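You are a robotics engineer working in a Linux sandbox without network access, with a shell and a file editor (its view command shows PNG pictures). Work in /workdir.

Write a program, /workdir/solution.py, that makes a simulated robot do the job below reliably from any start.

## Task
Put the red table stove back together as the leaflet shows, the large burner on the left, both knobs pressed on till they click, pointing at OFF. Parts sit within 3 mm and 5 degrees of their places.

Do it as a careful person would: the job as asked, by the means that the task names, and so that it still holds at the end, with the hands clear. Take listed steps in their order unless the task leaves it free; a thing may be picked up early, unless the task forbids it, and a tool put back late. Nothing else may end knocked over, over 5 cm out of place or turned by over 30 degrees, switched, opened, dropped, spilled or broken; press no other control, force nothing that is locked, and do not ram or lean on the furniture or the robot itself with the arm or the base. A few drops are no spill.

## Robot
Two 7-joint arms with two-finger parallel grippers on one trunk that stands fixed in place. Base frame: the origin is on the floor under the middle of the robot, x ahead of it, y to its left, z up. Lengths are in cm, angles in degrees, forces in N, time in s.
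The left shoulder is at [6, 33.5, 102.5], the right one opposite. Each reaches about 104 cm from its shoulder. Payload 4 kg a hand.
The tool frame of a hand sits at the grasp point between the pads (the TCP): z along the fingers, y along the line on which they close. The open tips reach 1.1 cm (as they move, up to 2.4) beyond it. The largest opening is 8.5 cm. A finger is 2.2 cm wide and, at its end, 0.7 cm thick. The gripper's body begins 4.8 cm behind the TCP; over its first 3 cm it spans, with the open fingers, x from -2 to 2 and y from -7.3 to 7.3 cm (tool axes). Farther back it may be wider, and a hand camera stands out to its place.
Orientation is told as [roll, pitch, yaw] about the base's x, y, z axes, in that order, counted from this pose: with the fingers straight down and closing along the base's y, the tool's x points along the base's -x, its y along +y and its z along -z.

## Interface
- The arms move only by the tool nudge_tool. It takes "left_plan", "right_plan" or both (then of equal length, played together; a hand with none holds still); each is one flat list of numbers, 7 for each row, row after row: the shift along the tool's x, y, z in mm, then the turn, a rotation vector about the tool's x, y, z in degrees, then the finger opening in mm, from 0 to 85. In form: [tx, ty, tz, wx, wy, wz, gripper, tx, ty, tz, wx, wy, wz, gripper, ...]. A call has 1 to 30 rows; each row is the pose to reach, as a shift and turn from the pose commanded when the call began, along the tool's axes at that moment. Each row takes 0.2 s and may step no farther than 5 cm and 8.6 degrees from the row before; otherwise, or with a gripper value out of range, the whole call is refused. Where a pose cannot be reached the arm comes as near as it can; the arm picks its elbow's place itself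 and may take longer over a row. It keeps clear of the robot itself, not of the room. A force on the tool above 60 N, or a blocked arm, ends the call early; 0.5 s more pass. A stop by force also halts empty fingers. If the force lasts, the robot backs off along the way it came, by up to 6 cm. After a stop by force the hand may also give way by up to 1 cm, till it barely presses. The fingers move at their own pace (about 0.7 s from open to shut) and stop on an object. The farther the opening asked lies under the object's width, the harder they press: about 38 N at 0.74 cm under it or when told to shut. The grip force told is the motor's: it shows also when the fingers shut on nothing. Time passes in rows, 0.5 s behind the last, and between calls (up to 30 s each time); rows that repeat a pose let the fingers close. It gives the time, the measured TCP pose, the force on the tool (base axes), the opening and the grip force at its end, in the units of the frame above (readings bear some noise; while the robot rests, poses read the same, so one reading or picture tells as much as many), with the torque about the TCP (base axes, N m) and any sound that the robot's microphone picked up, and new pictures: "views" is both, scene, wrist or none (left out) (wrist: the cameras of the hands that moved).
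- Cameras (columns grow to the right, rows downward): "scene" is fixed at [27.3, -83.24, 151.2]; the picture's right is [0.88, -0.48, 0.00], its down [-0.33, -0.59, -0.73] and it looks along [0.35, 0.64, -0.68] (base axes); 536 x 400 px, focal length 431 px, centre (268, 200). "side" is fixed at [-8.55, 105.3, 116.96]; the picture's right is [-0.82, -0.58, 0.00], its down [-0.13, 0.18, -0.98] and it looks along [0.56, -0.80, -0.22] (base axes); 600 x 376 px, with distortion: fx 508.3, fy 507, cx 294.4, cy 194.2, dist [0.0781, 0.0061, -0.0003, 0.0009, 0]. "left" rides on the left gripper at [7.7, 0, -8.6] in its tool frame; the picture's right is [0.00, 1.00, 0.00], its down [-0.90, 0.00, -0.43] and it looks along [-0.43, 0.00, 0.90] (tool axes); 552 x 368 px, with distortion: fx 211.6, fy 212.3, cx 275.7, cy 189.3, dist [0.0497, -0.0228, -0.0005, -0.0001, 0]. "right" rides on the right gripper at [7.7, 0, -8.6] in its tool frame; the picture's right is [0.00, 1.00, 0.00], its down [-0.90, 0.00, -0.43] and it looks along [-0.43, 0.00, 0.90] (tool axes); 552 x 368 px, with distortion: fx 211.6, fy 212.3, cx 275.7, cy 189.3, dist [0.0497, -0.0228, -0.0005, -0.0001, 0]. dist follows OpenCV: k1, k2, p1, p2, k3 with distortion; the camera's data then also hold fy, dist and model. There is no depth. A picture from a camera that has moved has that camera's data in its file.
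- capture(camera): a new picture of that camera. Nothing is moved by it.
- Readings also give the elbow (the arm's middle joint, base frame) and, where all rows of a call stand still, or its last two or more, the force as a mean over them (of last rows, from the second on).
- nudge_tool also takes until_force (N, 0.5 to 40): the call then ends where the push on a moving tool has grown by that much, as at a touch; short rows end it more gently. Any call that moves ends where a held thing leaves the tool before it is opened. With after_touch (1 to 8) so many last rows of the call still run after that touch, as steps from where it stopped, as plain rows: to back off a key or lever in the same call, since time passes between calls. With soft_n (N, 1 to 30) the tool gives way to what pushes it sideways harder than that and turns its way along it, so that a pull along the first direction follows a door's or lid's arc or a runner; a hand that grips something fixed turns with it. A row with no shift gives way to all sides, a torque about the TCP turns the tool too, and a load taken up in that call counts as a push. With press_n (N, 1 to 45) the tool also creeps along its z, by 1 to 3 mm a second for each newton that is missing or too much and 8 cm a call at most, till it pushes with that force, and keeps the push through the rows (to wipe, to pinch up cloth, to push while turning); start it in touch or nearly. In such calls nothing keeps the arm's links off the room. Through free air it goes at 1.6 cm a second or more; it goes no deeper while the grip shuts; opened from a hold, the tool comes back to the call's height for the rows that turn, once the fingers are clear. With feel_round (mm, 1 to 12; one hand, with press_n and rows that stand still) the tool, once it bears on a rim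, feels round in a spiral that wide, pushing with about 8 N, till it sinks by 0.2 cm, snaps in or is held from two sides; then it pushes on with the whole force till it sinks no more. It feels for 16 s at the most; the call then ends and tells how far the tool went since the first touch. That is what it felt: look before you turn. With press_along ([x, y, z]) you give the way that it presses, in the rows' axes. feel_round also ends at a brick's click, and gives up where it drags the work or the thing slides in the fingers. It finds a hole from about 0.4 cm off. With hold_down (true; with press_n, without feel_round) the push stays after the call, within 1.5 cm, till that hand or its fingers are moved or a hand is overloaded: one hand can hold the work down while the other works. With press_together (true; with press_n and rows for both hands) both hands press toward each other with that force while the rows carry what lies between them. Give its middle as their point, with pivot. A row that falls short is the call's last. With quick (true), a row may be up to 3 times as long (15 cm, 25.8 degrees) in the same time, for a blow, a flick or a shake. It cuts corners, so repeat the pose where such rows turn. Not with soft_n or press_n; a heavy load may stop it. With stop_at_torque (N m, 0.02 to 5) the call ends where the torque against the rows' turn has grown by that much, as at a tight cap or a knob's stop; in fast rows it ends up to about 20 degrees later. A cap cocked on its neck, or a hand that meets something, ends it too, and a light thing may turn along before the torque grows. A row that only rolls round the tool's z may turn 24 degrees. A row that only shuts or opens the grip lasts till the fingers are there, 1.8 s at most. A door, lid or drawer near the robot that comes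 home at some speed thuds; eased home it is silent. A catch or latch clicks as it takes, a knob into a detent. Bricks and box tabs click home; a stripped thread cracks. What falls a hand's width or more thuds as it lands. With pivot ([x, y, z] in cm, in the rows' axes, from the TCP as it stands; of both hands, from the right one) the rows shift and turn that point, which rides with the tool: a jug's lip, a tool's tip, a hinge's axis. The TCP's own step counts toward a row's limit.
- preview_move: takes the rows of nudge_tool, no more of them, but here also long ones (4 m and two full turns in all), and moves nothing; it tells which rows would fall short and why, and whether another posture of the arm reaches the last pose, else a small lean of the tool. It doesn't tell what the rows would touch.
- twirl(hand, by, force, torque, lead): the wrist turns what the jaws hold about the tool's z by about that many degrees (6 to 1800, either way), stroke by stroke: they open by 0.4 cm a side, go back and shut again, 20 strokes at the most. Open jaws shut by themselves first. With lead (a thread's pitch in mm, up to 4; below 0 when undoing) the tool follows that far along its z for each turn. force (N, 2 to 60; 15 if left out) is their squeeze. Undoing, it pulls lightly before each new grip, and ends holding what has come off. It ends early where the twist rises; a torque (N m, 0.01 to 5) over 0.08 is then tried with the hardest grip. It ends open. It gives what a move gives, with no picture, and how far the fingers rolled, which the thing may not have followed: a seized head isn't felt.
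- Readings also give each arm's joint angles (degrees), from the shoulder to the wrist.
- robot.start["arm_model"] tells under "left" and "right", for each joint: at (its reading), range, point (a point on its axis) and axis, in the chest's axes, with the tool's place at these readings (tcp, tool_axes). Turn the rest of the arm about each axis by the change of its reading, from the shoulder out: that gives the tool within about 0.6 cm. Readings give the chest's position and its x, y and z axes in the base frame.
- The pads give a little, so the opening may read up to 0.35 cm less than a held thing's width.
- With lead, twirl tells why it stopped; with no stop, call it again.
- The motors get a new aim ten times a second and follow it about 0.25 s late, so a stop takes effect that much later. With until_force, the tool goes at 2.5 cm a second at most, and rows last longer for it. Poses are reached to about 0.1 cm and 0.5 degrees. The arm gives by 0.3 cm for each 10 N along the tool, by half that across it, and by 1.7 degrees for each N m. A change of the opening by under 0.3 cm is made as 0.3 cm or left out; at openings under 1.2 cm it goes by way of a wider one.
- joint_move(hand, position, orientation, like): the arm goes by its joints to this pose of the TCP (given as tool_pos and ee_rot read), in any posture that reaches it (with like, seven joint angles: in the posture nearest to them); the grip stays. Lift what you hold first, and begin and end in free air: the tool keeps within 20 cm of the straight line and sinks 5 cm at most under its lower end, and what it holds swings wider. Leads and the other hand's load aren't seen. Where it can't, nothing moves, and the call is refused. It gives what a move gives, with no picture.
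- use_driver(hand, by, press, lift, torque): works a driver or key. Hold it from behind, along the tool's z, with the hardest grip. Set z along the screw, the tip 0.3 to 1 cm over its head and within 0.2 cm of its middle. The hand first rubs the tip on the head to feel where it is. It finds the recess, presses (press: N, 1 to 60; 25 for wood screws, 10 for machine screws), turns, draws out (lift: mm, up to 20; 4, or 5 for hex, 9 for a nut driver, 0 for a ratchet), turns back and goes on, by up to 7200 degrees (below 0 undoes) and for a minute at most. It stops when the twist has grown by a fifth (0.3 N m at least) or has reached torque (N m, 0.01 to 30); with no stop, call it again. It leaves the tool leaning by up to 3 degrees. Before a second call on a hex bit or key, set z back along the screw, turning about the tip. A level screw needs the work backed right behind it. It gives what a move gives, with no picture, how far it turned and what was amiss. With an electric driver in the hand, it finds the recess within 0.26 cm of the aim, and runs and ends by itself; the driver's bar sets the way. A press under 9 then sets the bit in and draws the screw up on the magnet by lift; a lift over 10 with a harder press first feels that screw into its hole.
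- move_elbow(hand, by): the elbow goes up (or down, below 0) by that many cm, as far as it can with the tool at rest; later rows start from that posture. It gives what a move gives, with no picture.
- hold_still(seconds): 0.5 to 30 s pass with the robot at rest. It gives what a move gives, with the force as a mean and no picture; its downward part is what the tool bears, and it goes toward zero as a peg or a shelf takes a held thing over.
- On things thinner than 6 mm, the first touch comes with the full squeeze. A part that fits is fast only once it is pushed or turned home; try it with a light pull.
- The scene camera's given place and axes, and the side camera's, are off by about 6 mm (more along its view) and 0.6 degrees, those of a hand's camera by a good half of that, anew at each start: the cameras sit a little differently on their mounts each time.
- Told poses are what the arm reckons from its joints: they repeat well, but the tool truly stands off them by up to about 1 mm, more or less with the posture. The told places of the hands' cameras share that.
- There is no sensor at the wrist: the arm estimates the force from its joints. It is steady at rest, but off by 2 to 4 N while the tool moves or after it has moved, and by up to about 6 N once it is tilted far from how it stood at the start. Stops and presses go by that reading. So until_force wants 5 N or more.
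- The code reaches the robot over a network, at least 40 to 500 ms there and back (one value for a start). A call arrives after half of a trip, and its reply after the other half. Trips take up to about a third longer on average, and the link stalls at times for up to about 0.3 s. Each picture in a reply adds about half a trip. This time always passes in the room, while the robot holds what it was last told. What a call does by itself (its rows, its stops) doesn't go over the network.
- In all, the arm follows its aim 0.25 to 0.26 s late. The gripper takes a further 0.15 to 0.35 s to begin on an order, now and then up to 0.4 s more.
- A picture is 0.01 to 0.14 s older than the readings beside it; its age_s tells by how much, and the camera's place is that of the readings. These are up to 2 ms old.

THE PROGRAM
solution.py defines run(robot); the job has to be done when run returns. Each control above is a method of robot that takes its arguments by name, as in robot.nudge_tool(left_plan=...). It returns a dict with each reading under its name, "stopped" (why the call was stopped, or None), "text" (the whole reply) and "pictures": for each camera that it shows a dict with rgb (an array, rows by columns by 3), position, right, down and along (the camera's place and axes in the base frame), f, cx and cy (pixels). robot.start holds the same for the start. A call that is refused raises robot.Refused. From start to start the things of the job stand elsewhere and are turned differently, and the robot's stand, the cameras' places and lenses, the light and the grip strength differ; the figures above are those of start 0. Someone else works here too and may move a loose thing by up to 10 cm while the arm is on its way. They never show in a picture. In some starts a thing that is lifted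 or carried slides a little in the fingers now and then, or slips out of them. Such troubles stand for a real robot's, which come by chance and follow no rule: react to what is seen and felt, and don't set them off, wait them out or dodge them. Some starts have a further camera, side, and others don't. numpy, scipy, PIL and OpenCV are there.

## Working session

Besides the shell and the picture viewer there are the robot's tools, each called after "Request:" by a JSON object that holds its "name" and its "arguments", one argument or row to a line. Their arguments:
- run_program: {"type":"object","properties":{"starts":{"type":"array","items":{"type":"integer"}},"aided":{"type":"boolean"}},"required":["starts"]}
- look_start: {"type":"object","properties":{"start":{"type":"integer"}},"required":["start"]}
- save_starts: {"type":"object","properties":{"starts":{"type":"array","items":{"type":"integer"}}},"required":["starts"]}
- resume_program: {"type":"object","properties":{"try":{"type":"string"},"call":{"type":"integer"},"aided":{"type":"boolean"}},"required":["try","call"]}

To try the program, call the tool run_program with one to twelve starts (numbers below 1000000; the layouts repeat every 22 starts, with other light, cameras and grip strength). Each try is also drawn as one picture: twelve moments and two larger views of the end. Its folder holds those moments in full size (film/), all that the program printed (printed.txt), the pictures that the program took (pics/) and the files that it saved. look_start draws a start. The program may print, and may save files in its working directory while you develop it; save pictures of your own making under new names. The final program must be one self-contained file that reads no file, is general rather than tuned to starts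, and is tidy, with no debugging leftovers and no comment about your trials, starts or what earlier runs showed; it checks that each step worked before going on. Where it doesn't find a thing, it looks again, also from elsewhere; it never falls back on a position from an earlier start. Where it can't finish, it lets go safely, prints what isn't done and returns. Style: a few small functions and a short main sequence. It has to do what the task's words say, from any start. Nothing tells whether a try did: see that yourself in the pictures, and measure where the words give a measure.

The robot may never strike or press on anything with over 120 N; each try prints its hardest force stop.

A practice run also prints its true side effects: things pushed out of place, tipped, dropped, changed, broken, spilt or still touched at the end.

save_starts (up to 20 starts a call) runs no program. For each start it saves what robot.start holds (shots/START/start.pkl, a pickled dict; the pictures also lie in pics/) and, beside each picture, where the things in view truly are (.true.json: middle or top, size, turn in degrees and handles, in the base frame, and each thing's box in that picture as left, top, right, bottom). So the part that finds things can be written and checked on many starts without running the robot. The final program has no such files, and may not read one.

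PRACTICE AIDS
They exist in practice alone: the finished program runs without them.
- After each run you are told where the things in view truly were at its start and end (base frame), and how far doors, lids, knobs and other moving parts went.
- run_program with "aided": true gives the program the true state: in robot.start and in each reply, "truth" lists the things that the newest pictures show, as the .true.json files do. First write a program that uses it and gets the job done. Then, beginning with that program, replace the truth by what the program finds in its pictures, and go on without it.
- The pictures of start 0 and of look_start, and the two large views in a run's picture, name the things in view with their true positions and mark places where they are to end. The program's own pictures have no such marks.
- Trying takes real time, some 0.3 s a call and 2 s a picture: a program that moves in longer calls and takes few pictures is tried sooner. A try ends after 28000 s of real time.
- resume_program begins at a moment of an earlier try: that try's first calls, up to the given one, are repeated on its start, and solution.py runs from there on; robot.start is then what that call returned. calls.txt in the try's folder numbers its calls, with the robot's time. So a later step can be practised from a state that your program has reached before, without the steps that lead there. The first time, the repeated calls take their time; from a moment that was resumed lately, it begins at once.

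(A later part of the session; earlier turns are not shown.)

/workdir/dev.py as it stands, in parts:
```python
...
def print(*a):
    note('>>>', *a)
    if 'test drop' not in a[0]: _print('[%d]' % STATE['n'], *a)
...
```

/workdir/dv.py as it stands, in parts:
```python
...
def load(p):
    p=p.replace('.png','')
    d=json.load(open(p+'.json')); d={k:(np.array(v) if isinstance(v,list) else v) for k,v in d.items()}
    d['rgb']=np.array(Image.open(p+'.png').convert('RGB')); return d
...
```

Request:
{"name": "run_program", "arguments": {
  "starts": [2001,2002,2003,2004,3001,3002,3003,3004,3005,3006,3007,3008],
  "aided": true
}}

```text
start 2001: the program ran to its end; ended at 1274 s after 575 calls; force stops 0; side effects: none; picture: runs/029_start2001/film.png
truly, at the start (base frame, cm): large drip ring middle [57.9, 44.7, 74.6], turned 80.0 degrees; large burner cup middle [54.7, 17.1, 75.4], turned 140.0 degrees; large burner crown middle [51.8, -20.0, 74.8], turned 53.0 degrees; large burner cap middle [53.9, 0.2, 74.6], turned -93.0 degrees; large pan support middle [80.4, 27.3, 76.7], turned -110.0 degrees; stove knob bezel middle [64.7, 25.0, 74.4], turned -161.0 degrees; small drip ring middle [66.8, -55.9, 74.6], turned -32.0 degrees; small burner cup middle [61.7, -35.4, 75.4], turned -109.0 degrees; small burner crown middle [56.1, 7.4, 74.8], turned 7.0 degrees; small burner cap middle [56.2, -7.6, 74.6], turned -90.0 degrees; small pan support middle [78.0, -36.6, 76.7], turned 165.0 degrees; stove knob bezel middle [88.7, -48.7, 74.4], turned 24.0 degrees; black stove knob middle [56.0, 27.0, 75.2], turned 49.0 degrees; black stove knob middle [56.4, -42.8, 75.2], turned 133.0 degrees; red table stove middle [74.0, -5.0, 77.9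], turned -90.0 degrees
truly, at the end (base frame, cm): large drip ring middle [76.8, 5.5, 80.6], turned 33.0 degrees; large burner cup middle [76.9, 5.5, 81.6], turned 140.0 degrees; large burner crown middle [76.9, 5.5, 83.1], turned 68.0 degrees; large burner cap middle [76.9, 5.5, 84.0], turned -92.0 degrees; large pan support middle [76.8, 5.4, 83.0], turned 180.0 degrees; stove knob bezel middle [65.7, -1.0, 80.4], turned -161.0 degrees; small drip ring middle [76.8, -15.5, 80.6], turned 1.0 degrees; small burner cup middle [76.8, -15.6, 81.6], turned -94.0 degrees; small burner crown middle [76.8, -15.5, 83.1], turned -23.0 degrees; small burner cap middle [76.8, -15.5, 84.0], turned -107.0 degrees; small pan support middle [76.8, -15.5, 83.0], turned -180.0 degrees; stove knob bezel middle [65.6, -9.0, 80.4], turned 54.0 degrees; black stove knob middle [65.7, -9.0, 82.1], turned -90.0 degrees; black stove knob middle [56.4, -42.8, 75.2], turned 133.0 degrees
[358] left knob: it has fallen over; setting it right
[379] left knob: it has fallen over; setting it right
[400] left knob: it has fallen over; setting it right
[421] left knob: it has fallen over; setting it right
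[442] left knob: it has fallen over; setting it right
[464] left knob: it has fallen over; setting it right
[487] left knob: it has fallen over; setting it right
[497] GAVE UP the left knob could not be put on
[528] right knob: it has fallen over; setting it right
[575] Not done: left knob

start 2002: the program ran to its end; ended at 1073 s after 533 calls; force stops 0; side effects: none; picture: runs/029_start2002/film.png
truly, at the start (base frame, cm): large drip ring middle [59.7, 28.4, 74.6], turned 165.0 degrees; large burner cup middle [57.3, 10.5, 75.4], turned -82.0 degrees; large burner crown middle [57.0, -27.3, 74.8], turned -68.0 degrees; large burner cap middle [54.4, -6.4, 74.6], turned 157.0 degrees; large pan support middle [82.7, 23.2, 76.7], turned -70.0 degrees; stove knob bezel middle [67.5, 15.5, 74.4], turned -108.0 degrees; small drip ring middle [55.3, -43.8, 74.6], turned -166.0 degrees; small burner cup middle [68.6, -52.1, 75.4], turned -169.0 degrees; small burner crown middle [54.6, 2.4, 74.8], turned 173.0 degrees; small burner cap middle [55.7, -14.6, 74.6], turned -24.0 degrees; small pan support middle [82.9, -42.0, 76.7], turned 88.0 degrees; stove knob bezel middle [71.8, -36.6, 74.4], turned 160.0 degrees; black stove knob middle [74.4, 38.3, 75.2], turned -39.0 degrees; black stove knob middle [86.5, -54.9, 75.2], turned 135.0 degrees; red table stove middle [74.0, -10.0, 77.9], turned -90.0 degrees
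truly, at the end (base frame, cm): large drip ring middle [76.8, 0.5, 80.6], turned 153.0 degrees; large burner cup middle [76.9, 0.5, 81.6], turned -82.0 degrees; large burner crown middle [76.8, 0.5, 83.1], turned -69.0 degrees; large burner cap middle [76.8, 0.5, 84.0], turned 101.0 degrees; large pan support middle [76.8, 0.5, 83.0], turned -90.0 degrees; stove knob bezel middle [65.6, -6.0, 80.4], turned -61.0 degrees; small drip ring middle [76.9, -20.5, 80.6], turned -134.0 degrees; small burner cup middle [76.8, -20.5, 81.6], turned -140.0 degrees; small burner crown middle [76.8, -20.5, 83.1], turned 156.0 degrees; small burner cap middle [76.8, -20.4, 84.0], turned -20.0 degrees; small pan support middle [76.9, -20.4, 83.0], turned 90.0 degrees; stove knob bezel middle [65.7, -14.1, 80.4], turned 116.0 degrees; black stove knob middle [65.7, -6.0, 82.1], turned -90.0 degrees; black stove knob middle [65.7, -14.0, 82.1], turned -90.0 degrees
[206] large burner cap: it slipped out of the fingers; looking again
[389] left knob: it has fallen over; setting it right
[469] right knob: it has fallen over; setting it right
[491] right knob: it has fallen over; setting it right
[533] The stove is together.

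start 2003: the program ran to its end; ended at 905 s after 477 calls; force stops 0; side effects: none; picture: runs/029_start2003/film.png
truly, at the start (base frame, cm): large drip ring middle [57.6, 42.4, 74.6], turned -41.0 degrees; large burner cup middle [56.9, 23.6, 75.4], turned -76.0 degrees; large burner crown middle [54.3, -17.5, 74.8], turned -114.0 degrees; large burner cap middle [55.8, 4.6, 74.6], turned -73.0 degrees; large pan support middle [89.1, 38.5, 76.7], turned -47.0 degrees; stove knob bezel middle [67.0, 26.5, 74.4], turned -71.0 degrees; small drip ring middle [59.1, -37.1, 74.6], turned 163.0 degrees; small burner cup middle [75.0, -30.8, 75.4], turned 141.0 degrees; small burner crown middle [57.2, 13.7, 74.8], turned 176.0 degrees; small burner cap middle [52.3, -6.0, 74.6], turned 156.0 degrees; small pan support middle [87.3, -32.8, 76.7], turned -48.0 degrees; stove knob bezel middle [62.0, -49.0, 74.4], turned -28.0 degrees; black stove knob middle [73.7, 25.5, 75.2], turned -110.0 degrees; black stove knob middle [71.6, -24.2, 75.2], turned -78.0 degrees; red table stove middle [74.0, 0.0, 77.9], turned -90.0 degrees
truly, at the end (base frame, cm): large drip ring middle [76.8, 10.4, 80.6], turned -72.0 degrees; large burner cup middle [76.8, 10.4, 81.6], turned -77.0 degrees; large burner crown middle [76.8, 10.5, 83.1], turned -84.0 degrees; large burner cap middle [76.9, 10.5, 84.0], turned -55.0 degrees; large pan support middle [76.8, 10.5, 83.0], turned -90.0 degrees; stove knob bezel middle [65.7, 4.0, 80.4], turned -12.0 degrees; small drip ring middle [76.8, -10.6, 80.6], turned 178.0 degrees; small burner cup middle [76.8, -10.5, 81.6], turned 156.0 degrees; small burner crown middle [76.7, -10.5, 83.1], turned 161.0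 degrees; small burner cap middle [76.7, -10.5, 84.0], turned 140.0 degrees; small pan support middle [76.9, -10.6, 83.0], turned 0.0 degrees; stove knob bezel middle [65.6, -4.0, 80.4], turned 2.0 degrees; black stove knob middle [65.7, 4.0, 82.1], turned -90.0 degrees; black stove knob middle [65.7, -4.0, 82.1], turned -90.0 degrees
[355] left knob: it has fallen over; setting it right
[376] left knob: it has fallen over; setting it right
[477] The stove is together.

start 2004: the program ran to its end; ended at 1836 s after 736 calls; force stops 0; side effects: none; picture: runs/029_start2004/film.png
truly, at the start (base frame, cm): large drip ring middle [59.7, 36.2, 74.6], turned -42.0 degrees; large burner cup middle [52.9, 17.8, 75.4], turned 21.0 degrees; large burner crown middle [55.0, -22.6, 74.8], turned 164.0 degrees; large burner cap middle [57.7, -8.6, 74.6], turned -91.0 degrees; large pan support middle [95.6, 20.3, 76.7], turned 10.0 degrees; stove knob bezel middle [72.1, 22.1, 74.4], turned -109.0 degrees; small drip ring middle [62.7, -47.7, 74.6], turned -90.0 degrees; small burner cup middle [61.9, -35.7, 75.4], turned -110.0 degrees; small burner crown middle [56.2, 2.3, 74.8], turned -104.0 degrees; small burner cap middle [50.0, -9.6, 74.6], turned 158.0 degrees; small pan support middle [76.6, -52.4, 76.7], turned -1.0 degrees; stove knob bezel middle [77.4, -37.7, 74.4], turned -31.0 degrees; black stove knob middle [82.7, 23.3, 75.2], turned 86.0 degrees; black stove knob middle [65.7, -62.4, 75.2], turned 33.0 degrees; red table stove middle [74.0, -10.0, 77.9], turned -90.0 degrees
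truly, at the end (base frame, cm): large drip ring middle [76.8, 0.4, 80.6], turned -124.0 degrees; large burner cup middle [76.8, 0.5, 81.6], turned 1.0 degrees; large burner crown middle [76.8, 0.7, 83.1], turned 179.0 degrees; large burner cap middle [76.8, 0.7, 84.0], turned -75.0 degrees; large pan support middle [76.8, 0.3, 83.0], turned 0.0 degrees; stove knob bezel middle [65.7, -6.0, 80.4], turned -94.0 degrees; small drip ring middle [76.8, -20.4, 80.6], turned -86.0 degrees; small burner cup middle [76.8, -20.6, 81.6], turned -125.0 degrees; small burner crown middle [76.8, -20.5, 83.1], turned -119.0 degrees; small burner cap middle [76.8, -20.5, 84.0], turned 141.0 degrees; small pan support middle [76.8, -20.4, 83.0], turned 90.0 degrees; stove knob bezel middle [65.6, -14.0, 80.4], turned -46.0 degrees; black stove knob middle [65.7, -6.0, 82.1], turned -90.0 degrees; black stove knob middle [65.3, -34.8, 75.2], turned -90.0 degrees
[53] large drip ring: it is not where it was; looking again
[92] small drip ring: it slipped out of the fingers; looking again
[135] large burner cup: it slipped out of the fingers; looking again
[415] left knob: it has fallen over; setting it right
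[436] left knob: it has fallen over; setting it right
[463] left knob: it slipped out of the fingers; looking again
[506] right knob: it slipped out of the fingers; looking again
[573] right knob: it was not found; looking again
[615] right knob: it was not found; looking again
[651] right knob: it was not found; looking again
[693] right knob: it was not found; looking again
[735] right knob: it was not found; looking again
[735] GAVE UP dev cap
[736] Not done: right knob

start 3001: the program ran to its end; ended at 2137 s after 897 calls; force stops 0; side effects: stove small knob on the floor; picture: runs/029_start3001/film.png
truly, at the start (base frame, cm): large drip ring middle [57.3, 27.4, 74.6], turned 30.0 degrees; large burner cup middle [52.8, 8.7, 75.4], turned -132.0 degrees; large burner crown middle [57.2, -25.1, 74.8], turned -113.0 degrees; large burner cap middle [55.6, -10.2, 74.6], turned -100.0 degrees; large pan support middle [77.5, 17.9, 76.7], turned -20.0 degrees; stove knob bezel middle [87.0, 32.7, 74.4], turned 164.0 degrees; small drip ring middle [57.8, -54.2, 74.6], turned -40.0 degrees; small burner cup middle [54.2, -35.7, 75.4], turned -121.0 degrees; small burner crown middle [57.7, -1.7, 74.8], turned 6.0 degrees; small burner cap middle [62.4, -40.0, 74.6], turned -136.0 degrees; small pan support middle [82.8, -47.9, 76.7], turned 93.0 degrees; stove knob bezel middle [71.7, -57.3, 74.4], turned 137.0 degrees; black stove knob middle [64.4, 12.5, 75.2], turned -119.0 degrees; black stove knob middle [72.8, -49.5, 75.2], turned -162.0 degrees; red table stove middle [74.0, -15.0, 77.9], turned -90.0 degrees
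truly, at the end (base frame, cm): large drip ring middle [76.8, -4.5, 80.6], turned 13.0 degrees; large burner cup middle [76.8, -4.5, 81.6], turned -96.0 degrees; large burner crown middle [76.9, -4.5, 83.1], turned -154.0 degrees; large burner cap middle [76.9, -4.5, 84.0], turned -48.0 degrees; large pan support middle [76.8, -4.4, 83.0], turned -90.0 degrees; stove knob bezel middle [65.6, -11.0, 80.4], turned -132.0 degrees; small drip ring middle [76.8, -25.6, 80.6], turned -33.0 degrees; small burner cup middle [76.8, -25.6, 81.6], turned -99.0 degrees; small burner crown middle [76.7, -25.6, 83.1], turned -4.0 degrees; small burner cap middle [76.8, -25.5, 84.0], turned -179.0 degrees; small pan support middle [76.7, -25.6, 83.0], turned 90.0 degrees; stove knob bezel middle [65.6, -19.0, 80.4], turned 154.0 degrees; black stove knob middle [65.7, -11.0, 82.1], turned -90.0 degrees; black stove knob middle [-127.9, -16.3, 1.2], turned 30.0 degrees
[160] large burner cup: it has fallen over; setting it right
[234] small burner cup: it has fallen over; setting it right
[379] large burner cap: it has fallen over; setting it right
[559] small pan support: it slipped out of the fingers; looking again
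[755] right knob: it has fallen over; setting it right
[760] right knob: it slipped out of the fingers; looking again
[801] right knob: it has fallen over; setting it right
[806] right knob: the fingers did not get it; looking again
[820] right knob: it has fallen over; setting it right
[822] right knob: the fingers met something; looking again
[836] right knob: it has fallen over; setting it right
[841] right knob: the fingers did not get it; looking again
[855] right knob: it has fallen over; setting it right
[857] right knob: the fingers met something; looking again
[871] right knob: it has fallen over; setting it right
[876] right knob: the fingers met something; looking again
[890] right knob: it has fallen over; setting it right
[892] right knob: the fingers met something; looking again
[894] GAVE UP the right knob could not be put on
[897] Not done: right knob

start 3002: the program ran to its end; ended at 2230 s after 979 calls; force stops 0; side effects: none; picture: runs/029_start3002/film.png
truly, at the start (base frame, cm): large drip ring middle [59.6, 39.1, 74.6], turned -81.0 degrees; large burner cup middle [54.8, 22.6, 75.4], turned 138.0 degrees; large burner crown middle [53.7, -12.1, 74.8], turned -80.0 degrees; large burner cap middle [53.9, 4.1, 74.6], turned -83.0 degrees; large pan support middle [77.5, 36.2, 76.7], turned 179.0 degrees; stove knob bezel middle [73.0, 51.7, 74.4], turned 1.0 degrees; small drip ring middle [59.4, -41.4, 74.6], turned 88.0 degrees; small burner cup middle [63.1, -28.3, 75.4], turned -145.0 degrees; small burner crown middle [52.2, 14.7, 74.8], turned -87.0 degrees; small burner cap middle [57.1, -3.2, 74.6], turned -85.0 degrees; small pan support middle [89.9, -36.6, 76.7], turned 14.0 degrees; stove knob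 bezel middle [85.1, -25.1, 74.4], turned -36.0 degrees; black stove knob middle [62.1, 53.8, 75.2], turned -64.0 degrees; black stove knob middle [78.0, -35.2, 75.2], turned 117.0 degrees
truly, at the end (base frame, cm): large drip ring middle [76.7, 10.4, 80.6], turned -76.0 degrees; large burner cup middle [76.9, 10.5, 81.6], turned 159.0 degrees; large burner crown middle [76.9, 10.5, 83.1], turned -51.0 degrees; large burner cap middle [76.9, 10.5, 84.0], turned -137.0 degrees; large pan support middle [76.6, 10.5, 83.0], turned 88.0 degrees; stove knob bezel middle [65.7, 4.0, 80.4], turned 115.0 degrees; small drip ring middle [76.9, -10.5, 80.6], turned 74.0 degrees; small burner cup middle [76.9, -10.5, 81.6], turned -152.0 degrees; small burner crown middle [76.8, -10.4, 83.1], turned -150.0 degrees; small burner cap middle [1.4, 23.0, 5.2], turned -81.0 degrees; small pan support middle [76.8, -10.5, 83.0], turned 90.0 degrees; stove knob bezel middle [65.6, -4.1, 80.4], turned -103.0 degrees; black stove knob middle [65.7, 4.0, 82.1], turned -90.0 degrees; black stove knob middle [65.7, -4.0, 82.1], turned -90.0 degrees
[145] large burner cup: it has fallen over; setting it right
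[365] small burner cap: it has fallen over; setting it right
[392] small burner cap: stopped in row 1 (left hand): the held thing left the tool; the commanded pose is now the measured one; looking again
[426] small burner cap: it was not found; looking again
[456] small burner cap: it was not found; looking again
[498] small burner cap: it was not found; looking again
[540] small burner cap: it was not found; looking again
[582] small burner cap: it was not found; looking again
[624] small burner cap: it was not found; looking again
[624] GAVE UP the small burner cap could not be put on
[628] large pan support: it is not where it was; looking again
[681] small pan support: it has fallen over; setting it right
[741] left bezel: it has fallen over; setting it right
[877] left knob: it has fallen over; setting it right
[979] Not done: small burner cap

start 3003: the program ran to its end; ended at 1743 s after 776 calls; force stops 0; side effects: none; picture: runs/029_start3003/film.png
truly, at the start (base frame, cm): large drip ring middle [57.5, 46.2, 74.6], turned -177.0 degrees; large burner cup middle [71.0, 55.5, 75.4], turned 80.0 degrees; large burner crown middle [54.8, -15.7, 74.8], turned -132.0 degrees; large burner cap middle [56.7, 23.6, 74.6], turned -131.0 degrees; large pan support middle [81.8, 39.7, 76.7], turned -85.0 degrees; stove knob bezel middle [61.0, 33.9, 74.4], turned 110.0 degrees; small drip ring middle [72.0, -46.3, 74.6], turned -175.0 degrees; small burner cup middle [58.4, -29.6, 75.4], turned 98.0 degrees; small burner crown middle [54.5, 5.6, 74.8], turned 103.0 degrees; small burner cap middle [56.5, -2.3, 74.6], turned -68.0 degrees; small pan support middle [95.5, -34.4, 76.7], turned -76.0 degrees; stove knob bezel middle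 [59.9, -45.1, 74.4], turned 99.0 degrees; black stove knob middle [68.5, 33.1, 75.2], turned -83.0 degrees; black stove knob middle [53.5, -23.7, 75.2], turned 1.0 degrees; red table stove middle [74.0, 0.0, 77.9], turned -90.0 degrees
truly, at the end (base frame, cm): large drip ring middle [76.9, 10.5, 80.6], turned 170.0 degrees; large burner cup middle [76.8, 10.5, 81.6], turned 21.0 degrees; large burner crown middle [76.9, 10.4, 83.1], turned 159.0 degrees; large burner cap middle [76.9, 10.4, 84.0], turned -134.0 degrees; large pan support middle [76.9, 10.5, 83.0], turned 180.0 degrees; stove knob bezel middle [65.6, 4.0, 80.4], turned 97.0 degrees; small drip ring middle [76.8, -10.6, 80.6], turned -176.0 degrees; small burner cup middle [76.8, -10.5, 81.6], turned 115.0 degrees; small burner crown middle [76.8, -10.6, 83.1], turned 139.0 degrees; small burner cap middle [76.8, -10.6, 84.0], turned 154.0 degrees; small pan support middle [76.8, -10.5, 83.0], turned 0.0 degrees; stove knob bezel middle [65.7, -4.0, 80.4], turned 125.0 degrees; black stove knob middle [65.7, 4.0, 82.1], turned -90.0 degrees; black stove knob middle [65.7, -4.0, 82.1], turned -90.0 degrees
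[214] large burner crown: it has fallen over; setting it right
[399] small burner cap: it has fallen over; setting it right
[445] small burner cap: it has fallen over; setting it right
[776] The stove is together.

start 3004: the program ran to its end; ended at 1649 s after 746 calls; force stops 0; side effects: none; picture: runs/029_start3004/film.png
truly, at the start (base frame, cm): large drip ring middle [60.1, 41.2, 74.6], turned -32.0 degrees; large burner cup middle [60.5, 16.1, 75.4], turned -96.0 degrees; large burner crown middle [63.0, -19.4, 74.8], turned -89.0 degrees; large burner cap middle [62.1, 0.4, 74.6], turned -175.0 degrees; large pan support middle [81.5, 34.3, 76.7], turned -81.0 degrees; stove knob bezel middle [66.3, 24.1, 74.4], turned 170.0 degrees; small drip ring middle [63.2, -51.7, 74.6], turned 105.0 degrees; small burner cup middle [61.0, -34.4, 75.4], turned 107.0 degrees; small burner crown middle [62.6, 8.7, 74.8], turned -174.0 degrees; small burner cap middle [59.1, -11.0, 74.6], turned -112.0 degrees; small pan support middle [79.0, -41.9, 76.7], turned -72.0 degrees; stove knob bezel middle [54.8, -20.9, 74.4], turned 119.0 degrees; black stove knob middle [59.7, 25.7, 75.2], turned -83.0 degrees; black stove knob middle [73.7, -29.7, 75.2], turned -80.0 degrees; red table stove middle [79.0, -5.0, 77.9], turned -90.0 degrees
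truly, at the end (base frame, cm): large drip ring middle [81.8, 5.5, 80.6], turned -90.0 degrees; large burner cup middle [81.9, 5.4, 81.6], turned -81.0 degrees; large burner crown middle [81.9, 5.5, 83.1], turned -75.0 degrees; large burner cap middle [81.8, 5.5, 84.0], turned -122.0 degrees; large pan support middle [81.8, 5.4, 83.0], turned 180.0 degrees; stove knob bezel middle [70.7, -1.0, 80.4], turned -137.0 degrees; small drip ring middle [81.8, -15.5, 80.6], turned 153.0 degrees; small burner cup middle [81.8, -15.6, 81.6], turned 26.0 degrees; small burner crown middle [81.8, -15.6, 83.1], turned 166.0 degrees; small burner cap middle [81.7, -15.5, 84.0], turned -41.0 degrees; small pan support middle [81.7, -15.5, 83.0], turned 0.0 degrees; stove knob bezel middle [70.6, -9.1, 80.4], turned 115.0 degrees; black stove knob middle [70.7, -1.0, 82.1], turned -90.0 degrees; black stove knob middle [70.7, -9.0, 82.1], turned -90.0 degrees
[142] large burner cup: it has fallen over; setting it right
[236] small burner cup: it has fallen over; setting it right
[238] small burner cup: the fingers met something; looking again
[252] small burner cup: it has fallen over; setting it right
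[272] small burner cup: it is not where it was; looking again
[558] left bezel: it is not where it was; looking again
[746] The stove is together.

start 3005: the program ran to its end; ended at 2167 s after 960 calls; force stops 0; side effects: none; picture: runs/029_start3005/film.png
truly, at the start (base frame, cm): large drip ring middle [54.9, 41.9, 74.6], turned -131.0 degrees; large burner cup middle [60.1, 21.1, 75.4], turned 95.0 degrees; large burner crown middle [55.3, -18.2, 74.8], turned 34.0 degrees; large burner cap middle [52.6, -0.2, 74.6], turned 19.0 degrees; large pan support middle [81.1, 23.7, 76.7], turned 174.0 degrees; stove knob bezel middle [73.5, 37.8, 74.4], turned 72.0 degrees; small drip ring middle [57.9, -50.9, 74.6], turned 93.0 degrees; small burner cup middle [66.2, -30.4, 75.4], turned 86.0 degrees; small burner crown middle [56.2, 10.4, 74.8], turned 169.0 degrees; small burner cap middle [54.6, -8.9, 74.6], turned 32.0 degrees; small pan support middle [78.6, -34.7, 76.7], turned -120.0 degrees; stove knob bezel middle [57.5, -39.5, 74.4], turned 73.0 degrees; black stove knob middle [69.9, 22.8, 75.2], turned -133.0 degrees; black stove knob middle [69.8, -48.0, 75.2], turned 146.0 degrees; red table stove middle [74.0, -5.0, 77.9], turned -90.0 degrees
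truly, at the end (base frame, cm): large drip ring middle [76.7, 5.5, 80.6], turned -116.0 degrees; large burner cup middle [76.9, 5.5, 81.6], turned 180.0 degrees; large burner crown middle [76.9, 5.5, 83.1], turned 48.0 degrees; large burner cap middle [76.9, 5.5, 84.0], turned 22.0 degrees; large pan support middle [76.8, 5.5, 83.0], turned -180.0 degrees; stove knob bezel middle [65.7, -1.0, 80.4], turned 88.0 degrees; small drip ring middle [76.8, -15.4, 80.6], turned 173.0 degrees; small burner cup middle [76.8, -15.5, 81.6], turned 109.0 degrees; small burner crown middle [76.7, -15.5, 83.1], turned -109.0 degrees; small burner cap middle [76.7, -15.5, 84.0], turned -150.0 degrees; small pan support middle [76.9, -15.3, 83.0], turned -90.0 degrees; stove knob bezel middle [65.6, -9.0, 80.4], turned 71.0 degrees; black stove knob middle [65.7, -1.0, 82.1], turned -90.0 degrees; black stove knob middle [65.7, -9.0, 82.1], turned -90.0 degrees
[66] large drip ring: it has fallen over; setting it right
[125] small drip ring: it has fallen over; setting it right
[190] large burner cup: it has fallen over; setting it right
[218] large burner cup: it slipped out of the fingers; looking again
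[254] large burner cup: it was not found; looking again
[289] large burner cup: it has fallen over; setting it right
[380] small burner cup: it has fallen over; setting it right
[518] small burner crown: it has fallen over; setting it right
[523] small burner crown: the fingers met something; looking again
[540] small burner crown: it has fallen over; setting it right
[547] small burner crown: it slipped out of the fingers; looking again
[644] small burner cap: it has fallen over; setting it right
[744] small pan support: it has fallen over; setting it right
[960] The stove is together.

start 3006: the program ran to its end; ended at 1753 s after 836 calls; force stops 0; side effects: none; picture: runs/029_start3006/film.png
truly, at the start (base frame, cm): large drip ring middle [62.7, 45.8, 74.6], turned -175.0 degrees; large burner cup middle [58.1, 24.7, 75.4], turned -10.0 degrees; large burner crown middle [56.5, -16.1, 74.8], turned 57.0 degrees; large burner cap middle [55.5, -2.7, 74.6], turned 134.0 degrees; large pan support middle [90.8, 25.8, 76.7], turned -172.0 degrees; stove knob bezel middle [62.4, 32.0, 74.4], turned -106.0 degrees; small drip ring middle [57.1, -42.5, 74.6], turned -77.0 degrees; small burner cup middle [53.5, -30.0, 75.4], turned 168.0 degrees; small burner crown middle [49.4, 19.4, 74.8], turned -124.0 degrees; small burner cap middle [57.5, 7.0, 74.6], turned -178.0 degrees; small pan support middle [77.4, -36.3, 76.7], turned -122.0 degrees; stove knob bezel middle [63.1, -31.7, 74.4], turned -91.0 degrees; black stove knob middle [72.7, 28.9, 75.2], turned 67.0 degrees; black stove knob middle [73.4, -50.1, 75.2], turned 20.0 degrees; red table stove middle [74.0, -5.0, 77.9], turned -90.0 degrees
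truly, at the end (base frame, cm): large drip ring middle [76.8, 5.6, 80.6], turned 153.0 degrees; large burner cup middle [76.8, 5.5, 81.6], turned -3.0 degrees; large burner crown middle [76.8, 5.6, 83.1], turned 25.0 degrees; large burner cap middle [76.8, 5.5, 84.0], turned -4.0 degrees; large pan support middle [76.7, 5.7, 83.0], turned 180.0 degrees; stove knob bezel middle [65.7, -0.9, 80.4], turned -89.0 degrees; small drip ring middle [76.7, -15.5, 80.6], turned -47.0 degrees; small burner cup middle [76.8, -15.6, 81.6], turned 161.0 degrees; small burner crown middle [76.9, -15.6, 83.1], turned -115.0 degrees; small burner cap middle [76.9, -15.6, 84.0], turned -162.0 degrees; small pan support middle [76.6, -15.6, 83.0], turned -90.0 degrees; stove knob bezel middle [65.8, -9.1, 80.4], turned -60.0 degrees; black stove knob middle [65.7, -1.0, 82.1], turned -90.0 degrees; black stove knob middle [65.7, -9.0, 82.1], turned -90.0 degrees
[114] small drip ring: it has fallen over; setting it right
[124] small drip ring: it slipped out of the fingers; looking again
[132] small drip ring: it has fallen over; setting it right
[316] small burner crown: it has fallen over; setting it right
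[345] small burner crown: it slipped out of the fingers; looking again
[353] small burner crown: it has fallen over; setting it right
[443] large burner cap: it has fallen over; setting it right
[596] small pan support: it slipped out of the fingers; looking again
[680] right bezel: it is not where it was; looking again
[723] left knob: it slipped out of the fingers; looking again
[836] The stove is together.

start 3007: the program ran to its end; ended at 2607 s after 1040 calls; force stops 0; side effects: none; picture: runs/029_start3007/film.png
truly, at the start (base frame, cm): large drip ring middle [61.4, 41.6, 74.6], turned -109.0 degrees; large burner cup middle [56.3, 26.2, 75.4], turned 149.0 degrees; large burner crown middle [52.4, -20.7, 74.8], turned -92.0 degrees; large burner cap middle [53.5, 0.4, 74.6], turned -89.0 degrees; large pan support middle [81.1, 28.2, 76.7], turned 36.0 degrees; stove knob bezel middle [64.7, 22.2, 74.4], turned 89.0 degrees; small drip ring middle [70.1, -42.8, 74.6], turned 93.0 degrees; small burner cup middle [56.6, -35.0, 75.4], turned -91.0 degrees; small burner crown middle [57.6, 10.6, 74.8], turned 139.0 degrees; small burner cap middle [58.2, -7.1, 74.6], turned -169.0 degrees; small pan support middle [88.3, -33.9, 76.7], turned 68.0 degrees; stove knob bezel middle [65.2, -31.2, 74.4], turned -65.0 degrees; black stove knob middle [73.7, 44.3, 75.2], turned -31.0 degrees; black stove knob middle [61.7, -57.5, 75.2], turned 5.0 degrees; red table stove middle [74.0, -5.0, 77.9], turned -90.0 degrees
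truly, at the end (base frame, cm): large drip ring middle [76.7, 5.5, 80.6], turned -131.0 degrees; large burner cup middle [76.7, 5.4, 81.6], turned 151.0 degrees; large burner crown middle [76.7, 5.4, 83.1], turned -16.0 degrees; large burner cap middle [76.7, 5.5, 84.0], turned -63.0 degrees; large pan support middle [76.8, 5.5, 83.0], turned 0.0 degrees; stove knob bezel middle [64.9, 17.0, 76.0], turned 114.0 degrees; small drip ring middle [76.8, -15.6, 80.6], turned 139.0 degrees; small burner cup middle [76.8, -15.5, 81.6], turned -74.0 degrees; small burner crown middle [76.8, -15.5, 83.1], turned 71.0 degrees; small burner cap middle [76.8, -15.4, 84.0], turned -170.0 degrees; small pan support middle [76.7, -15.8, 83.0], turned 90.0 degrees; stove knob bezel middle [65.2, -31.2, 74.4], turned -65.0 degrees; black stove knob middle [65.7, -1.0, 82.1], turned -90.0 degrees; black stove knob middle [65.7, -9.0, 82.1], turned -91.0 degrees
[119] small drip ring: it slipped out of the fingers; looking again
[174] large burner cup: it has fallen over; setting it right
[178] large burner cup: the fingers met something; looking again
[517] left bezel: it was not found; looking again
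[547] left bezel: it was not found; looking again
[577] left bezel: it was not found; looking again
[607] left bezel: it was not found; looking again
[637] left bezel: it was not found; looking again
[667] left bezel: it was not found; looking again
[702] left bezel: it was not found; looking again
[702] GAVE UP the left bezel could not be put on
[732] right bezel: it was not found; looking again
[762] right bezel: it was not found; looking again
[798] right bezel: it was not found; looking again
[828] right bezel: it was not found; looking again
[858] right bezel: it was not found; looking again
[888] right bezel: it was not found; looking again
[918] right bezel: it was not found; looking again
[948] right bezel: it was not found; looking again
[948] GAVE UP the right bezel could not be put on
[1040] Not done: left bezel, right bezel

start 3008: the program ran to its end; ended at 1407 s after 694 calls; force stops 0; side effects: none; picture: runs/029_start3008/film.png
truly, at the start (base frame, cm): large drip ring middle [62.9, 41.0, 74.6], turned 20.0 degrees; large burner cup middle [56.3, 25.0, 75.4], turned -34.0 degrees; large burner crown middle [54.6, -11.1, 74.8], turned -122.0 degrees; large burner cap middle [53.5, 6.6, 74.6], turned -90.0 degrees; large pan support middle [82.0, 44.2, 76.7], turned -127.0 degrees; stove knob bezel middle [79.1, 30.1, 74.4], turned 164.0 degrees; small drip ring middle [60.1, -36.6, 74.6], turned -28.0 degrees; small burner cup middle [51.6, -22.2, 75.4], turned -90.0 degrees; small burner crown middle [53.2, 16.6, 74.8], turned 160.0 degrees; small burner cap middle [58.6, -0.9, 74.6], turned -88.0 degrees; small pan support middle [81.5, -29.0, 76.7], turned 61.0 degrees; stove knob bezel middle [65.9, -21.0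, 74.4], turned -141.0 degrees; black stove knob middle [67.0, 57.9, 75.2], turned -17.0 degrees; black stove knob middle [72.6, -48.6, 75.2], turned -40.0 degrees; red table stove middle [74.0, 5.0, 77.9], turned -90.0 degrees
truly, at the end (base frame, cm): large drip ring middle [76.9, 15.4, 80.6], turned 25.0 degrees; large burner cup middle [76.8, 15.5, 81.6], turned -62.0 degrees; large burner crown middle [76.8, 15.6, 83.1], turned -123.0 degrees; large burner cap middle [76.9, 15.6, 84.0], turned -89.0 degrees; large pan support middle [76.9, 15.4, 83.0], turned 180.0 degrees; stove knob bezel middle [65.7, 9.0, 80.4], turned -164.0 degrees; small drip ring middle [76.7, -5.5, 80.6], turned -2.0 degrees; small burner cup middle [76.9, -5.5, 81.6], turned -109.0 degrees; small burner crown middle [76.9, -5.6, 83.1], turned -175.0 degrees; small burner cap middle [76.9, -5.6, 84.0], turned -86.0 degrees; small pan support middle [76.9, -5.6, 83.0], turned 90.0 degrees; stove knob bezel middle [65.7, 1.0, 80.4], turned -153.0 degrees; black stove knob middle [65.7, 9.0, 82.1], turned -90.0 degrees; black stove knob middle [65.7, 1.0, 82.1], turned -90.0 degrees
[527] right bezel: it has fallen over; setting it right
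[589] left knob: it has fallen over; setting it right
[653] right knob: it has fallen over; setting it right
[694] The stove is together.
```

```bash
cd /workdir; cp core.py core_v029.py; cat > q5.py <<'E'
import pickle,glob,numpy as np,collections
from core import *
np.set_printoptions(precision=2,suppress=True,linewidth=200)
D=collections.defaultdict(list)
for d in sorted(glob.glob('runs/02[3489]_*')):
    try: L=pickle.load(open(d+'/log.pkl','rb'))
    except Exception as e: continue
    for f in L['fits']:
        if f['who']!='is_home' or not f['ok']: continue
        T=L['views'][f['views'][-1]]['truth']; name=f['name']; p=f['pose'][:3,3]
        c=[t for t in T if name in t['name'] and not(name=='knob' and 'bezel' in t['name'])]
        t=min(c,key=lambda t:norm(np.array(t['centre'][:2])-p[:2])); tc=np.array(t['centre'][:2])
        g=f['guess'][:2,3]
        off=(2.8,0) if name not in('knob','bezel') else(-8.3,0)
        sx=round(g[0]-off[0]); nom=np.array([sx+off[0],round(g[1]*2)/2])
        D[name.split()[-1]].append((norm(p[:2]-g),norm(tc-nom),norm(p[:2]-tc),norm(g-nom),d[5:]))
for k,v in D.items():
    a=np.array([x[:4] for x in v]); print(k,len(a))
    for n,col in zip(('seen off aim','true off nominal','meas err','aim off nominal'),a.T): print('   %-18s'%n,np.percentile(col,[50,90,97,100]))
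    print('   worst',[(np.array(x[:4]),x[4]) for x in sorted(v,key=lambda x:-x[1])[:4]])
E
python3 q5.py
```

```text
ring 66
   seen off aim       [0.07 0.12 0.17 0.2 ]
   true off nominal   [0.1  0.1  0.14 0.14]
   meas err           [0.09 0.15 0.19 0.2 ]
   aim off nominal    [0.07 0.14 0.18 0.26]
   worst [(array([0.05, 0.14, 0.09, 0.07]), '028_start502'), (array([0.12, 0.14, 0.05, 0.03]), '024_start319'), (array([0.08, 0.14, 0.13, 0.06]), '029_start3008'), (array([0.05, 0.14, 0.08, 0.02]), '023_start308')]
cup 72
   seen off aim       [0.05 0.1  0.16 0.29]
   true off nominal   [0.   0.1  0.14 0.14]
   meas err           [0.09 0.15 0.17 0.19]
   aim off nominal    [0.07 0.13 0.19 0.21]
   worst [(array([0.03, 0.14, 0.11, 0.09]), '023_start302'), (array([0.09, 0.14, 0.19, 0.19]), '023_start314'), (array([0.05, 0.14, 0.11, 0.1 ]), '024_start322'), (array([0.06, 0.14, 0.13, 0.04]), '029_start2003')]
crown 68
   seen off aim       [0.05 0.11 0.17 0.2 ]
   true off nominal   [0.1  0.14 0.14 0.14]
   meas err           [0.09 0.16 0.2  0.23]
   aim off nominal    [0.08 0.18 0.19 0.21]
   worst [(array([0.07, 0.14, 0.04, 0.07]), '024_start317'), (array([0.07, 0.14, 0.09, 0.01]), '023_start312'), (array([0.07, 0.14, 0.14, 0.18]), '023_start314'), (array([0.1 , 0.14, 0.07, 0.04]), '024_start321')]
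cap 63
   seen off aim       [0.05 0.11 0.15 0.26]
   true off nominal   [0.1  0.14 0.2  0.22]
   meas err           [0.08 0.14 0.2  0.22]
   aim off nominal    [0.1  0.19 0.24 0.25]
   worst [(array([0.1 , 0.22, 0.07, 0.2 ]), '024_start320'), (array([0.26, 0.2 , 0.11, 0.07]), '029_start2004'), (array([0.05, 0.2 , 0.22, 0.12]), '024_start321'), (array([0.05, 0.14, 0.02, 0.1 ]), '024_start317')]
support 63
   seen off aim       [0.08 0.19 0.22 0.32]
   true off nominal   [0.1  0.2  0.22 0.32]
   meas err           [0.08 0.16 0.19 0.22]
   aim off nominal    [0.1  0.18 0.22 0.22]
   worst [(array([0.22, 0.32, 0.21, 0.1 ]), '029_start3007'), (array([0.08, 0.22, 0.05, 0.15]), '024_start322'), (array([0.11, 0.22, 0.17, 0.22]), '029_start3005'), (array([0.2 , 0.22, 0.05, 0.09]), '029_start3006')]
bezel 66
   seen off aim       [0.06 0.16 0.18 0.37]
   true off nominal   [0.1  0.1  0.14 0.14]
   meas err           [0.08 0.14 0.16 0.18]
   aim off nominal    [0.11 0.15 0.17 0.21]
   worst [(array([0.07, 0.14, 0.1 , 0.07]), '024_start318'), (array([0.08, 0.14, 0.05, 0.08]), '024_start1006'), (array([0.18, 0.14, 0.09, 0.08]), '023_start316'), (array([0.08, 0.14, 0.03, 0.11]), '029_start3002')]
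knob 59
   seen off aim       [0.06 0.16 0.27 0.31]
   true off nominal   [0. 0. 0. 0.]
   meas err           [0.08 0.13 0.16 0.18]
   aim off nominal    [0.09 0.16 0.17 0.18]
   worst [(array([0.08, 0.  , 0.07, 0.14]), '023_start302'), (array([0.07, 0.  , 0.09, 0.02]), '023_start302'), (array([0.16, 0.  , 0.  , 0.16]), '023_start308'), (array([0.06, 0.  , 0.02, 0.08]), '023_start308')]
```

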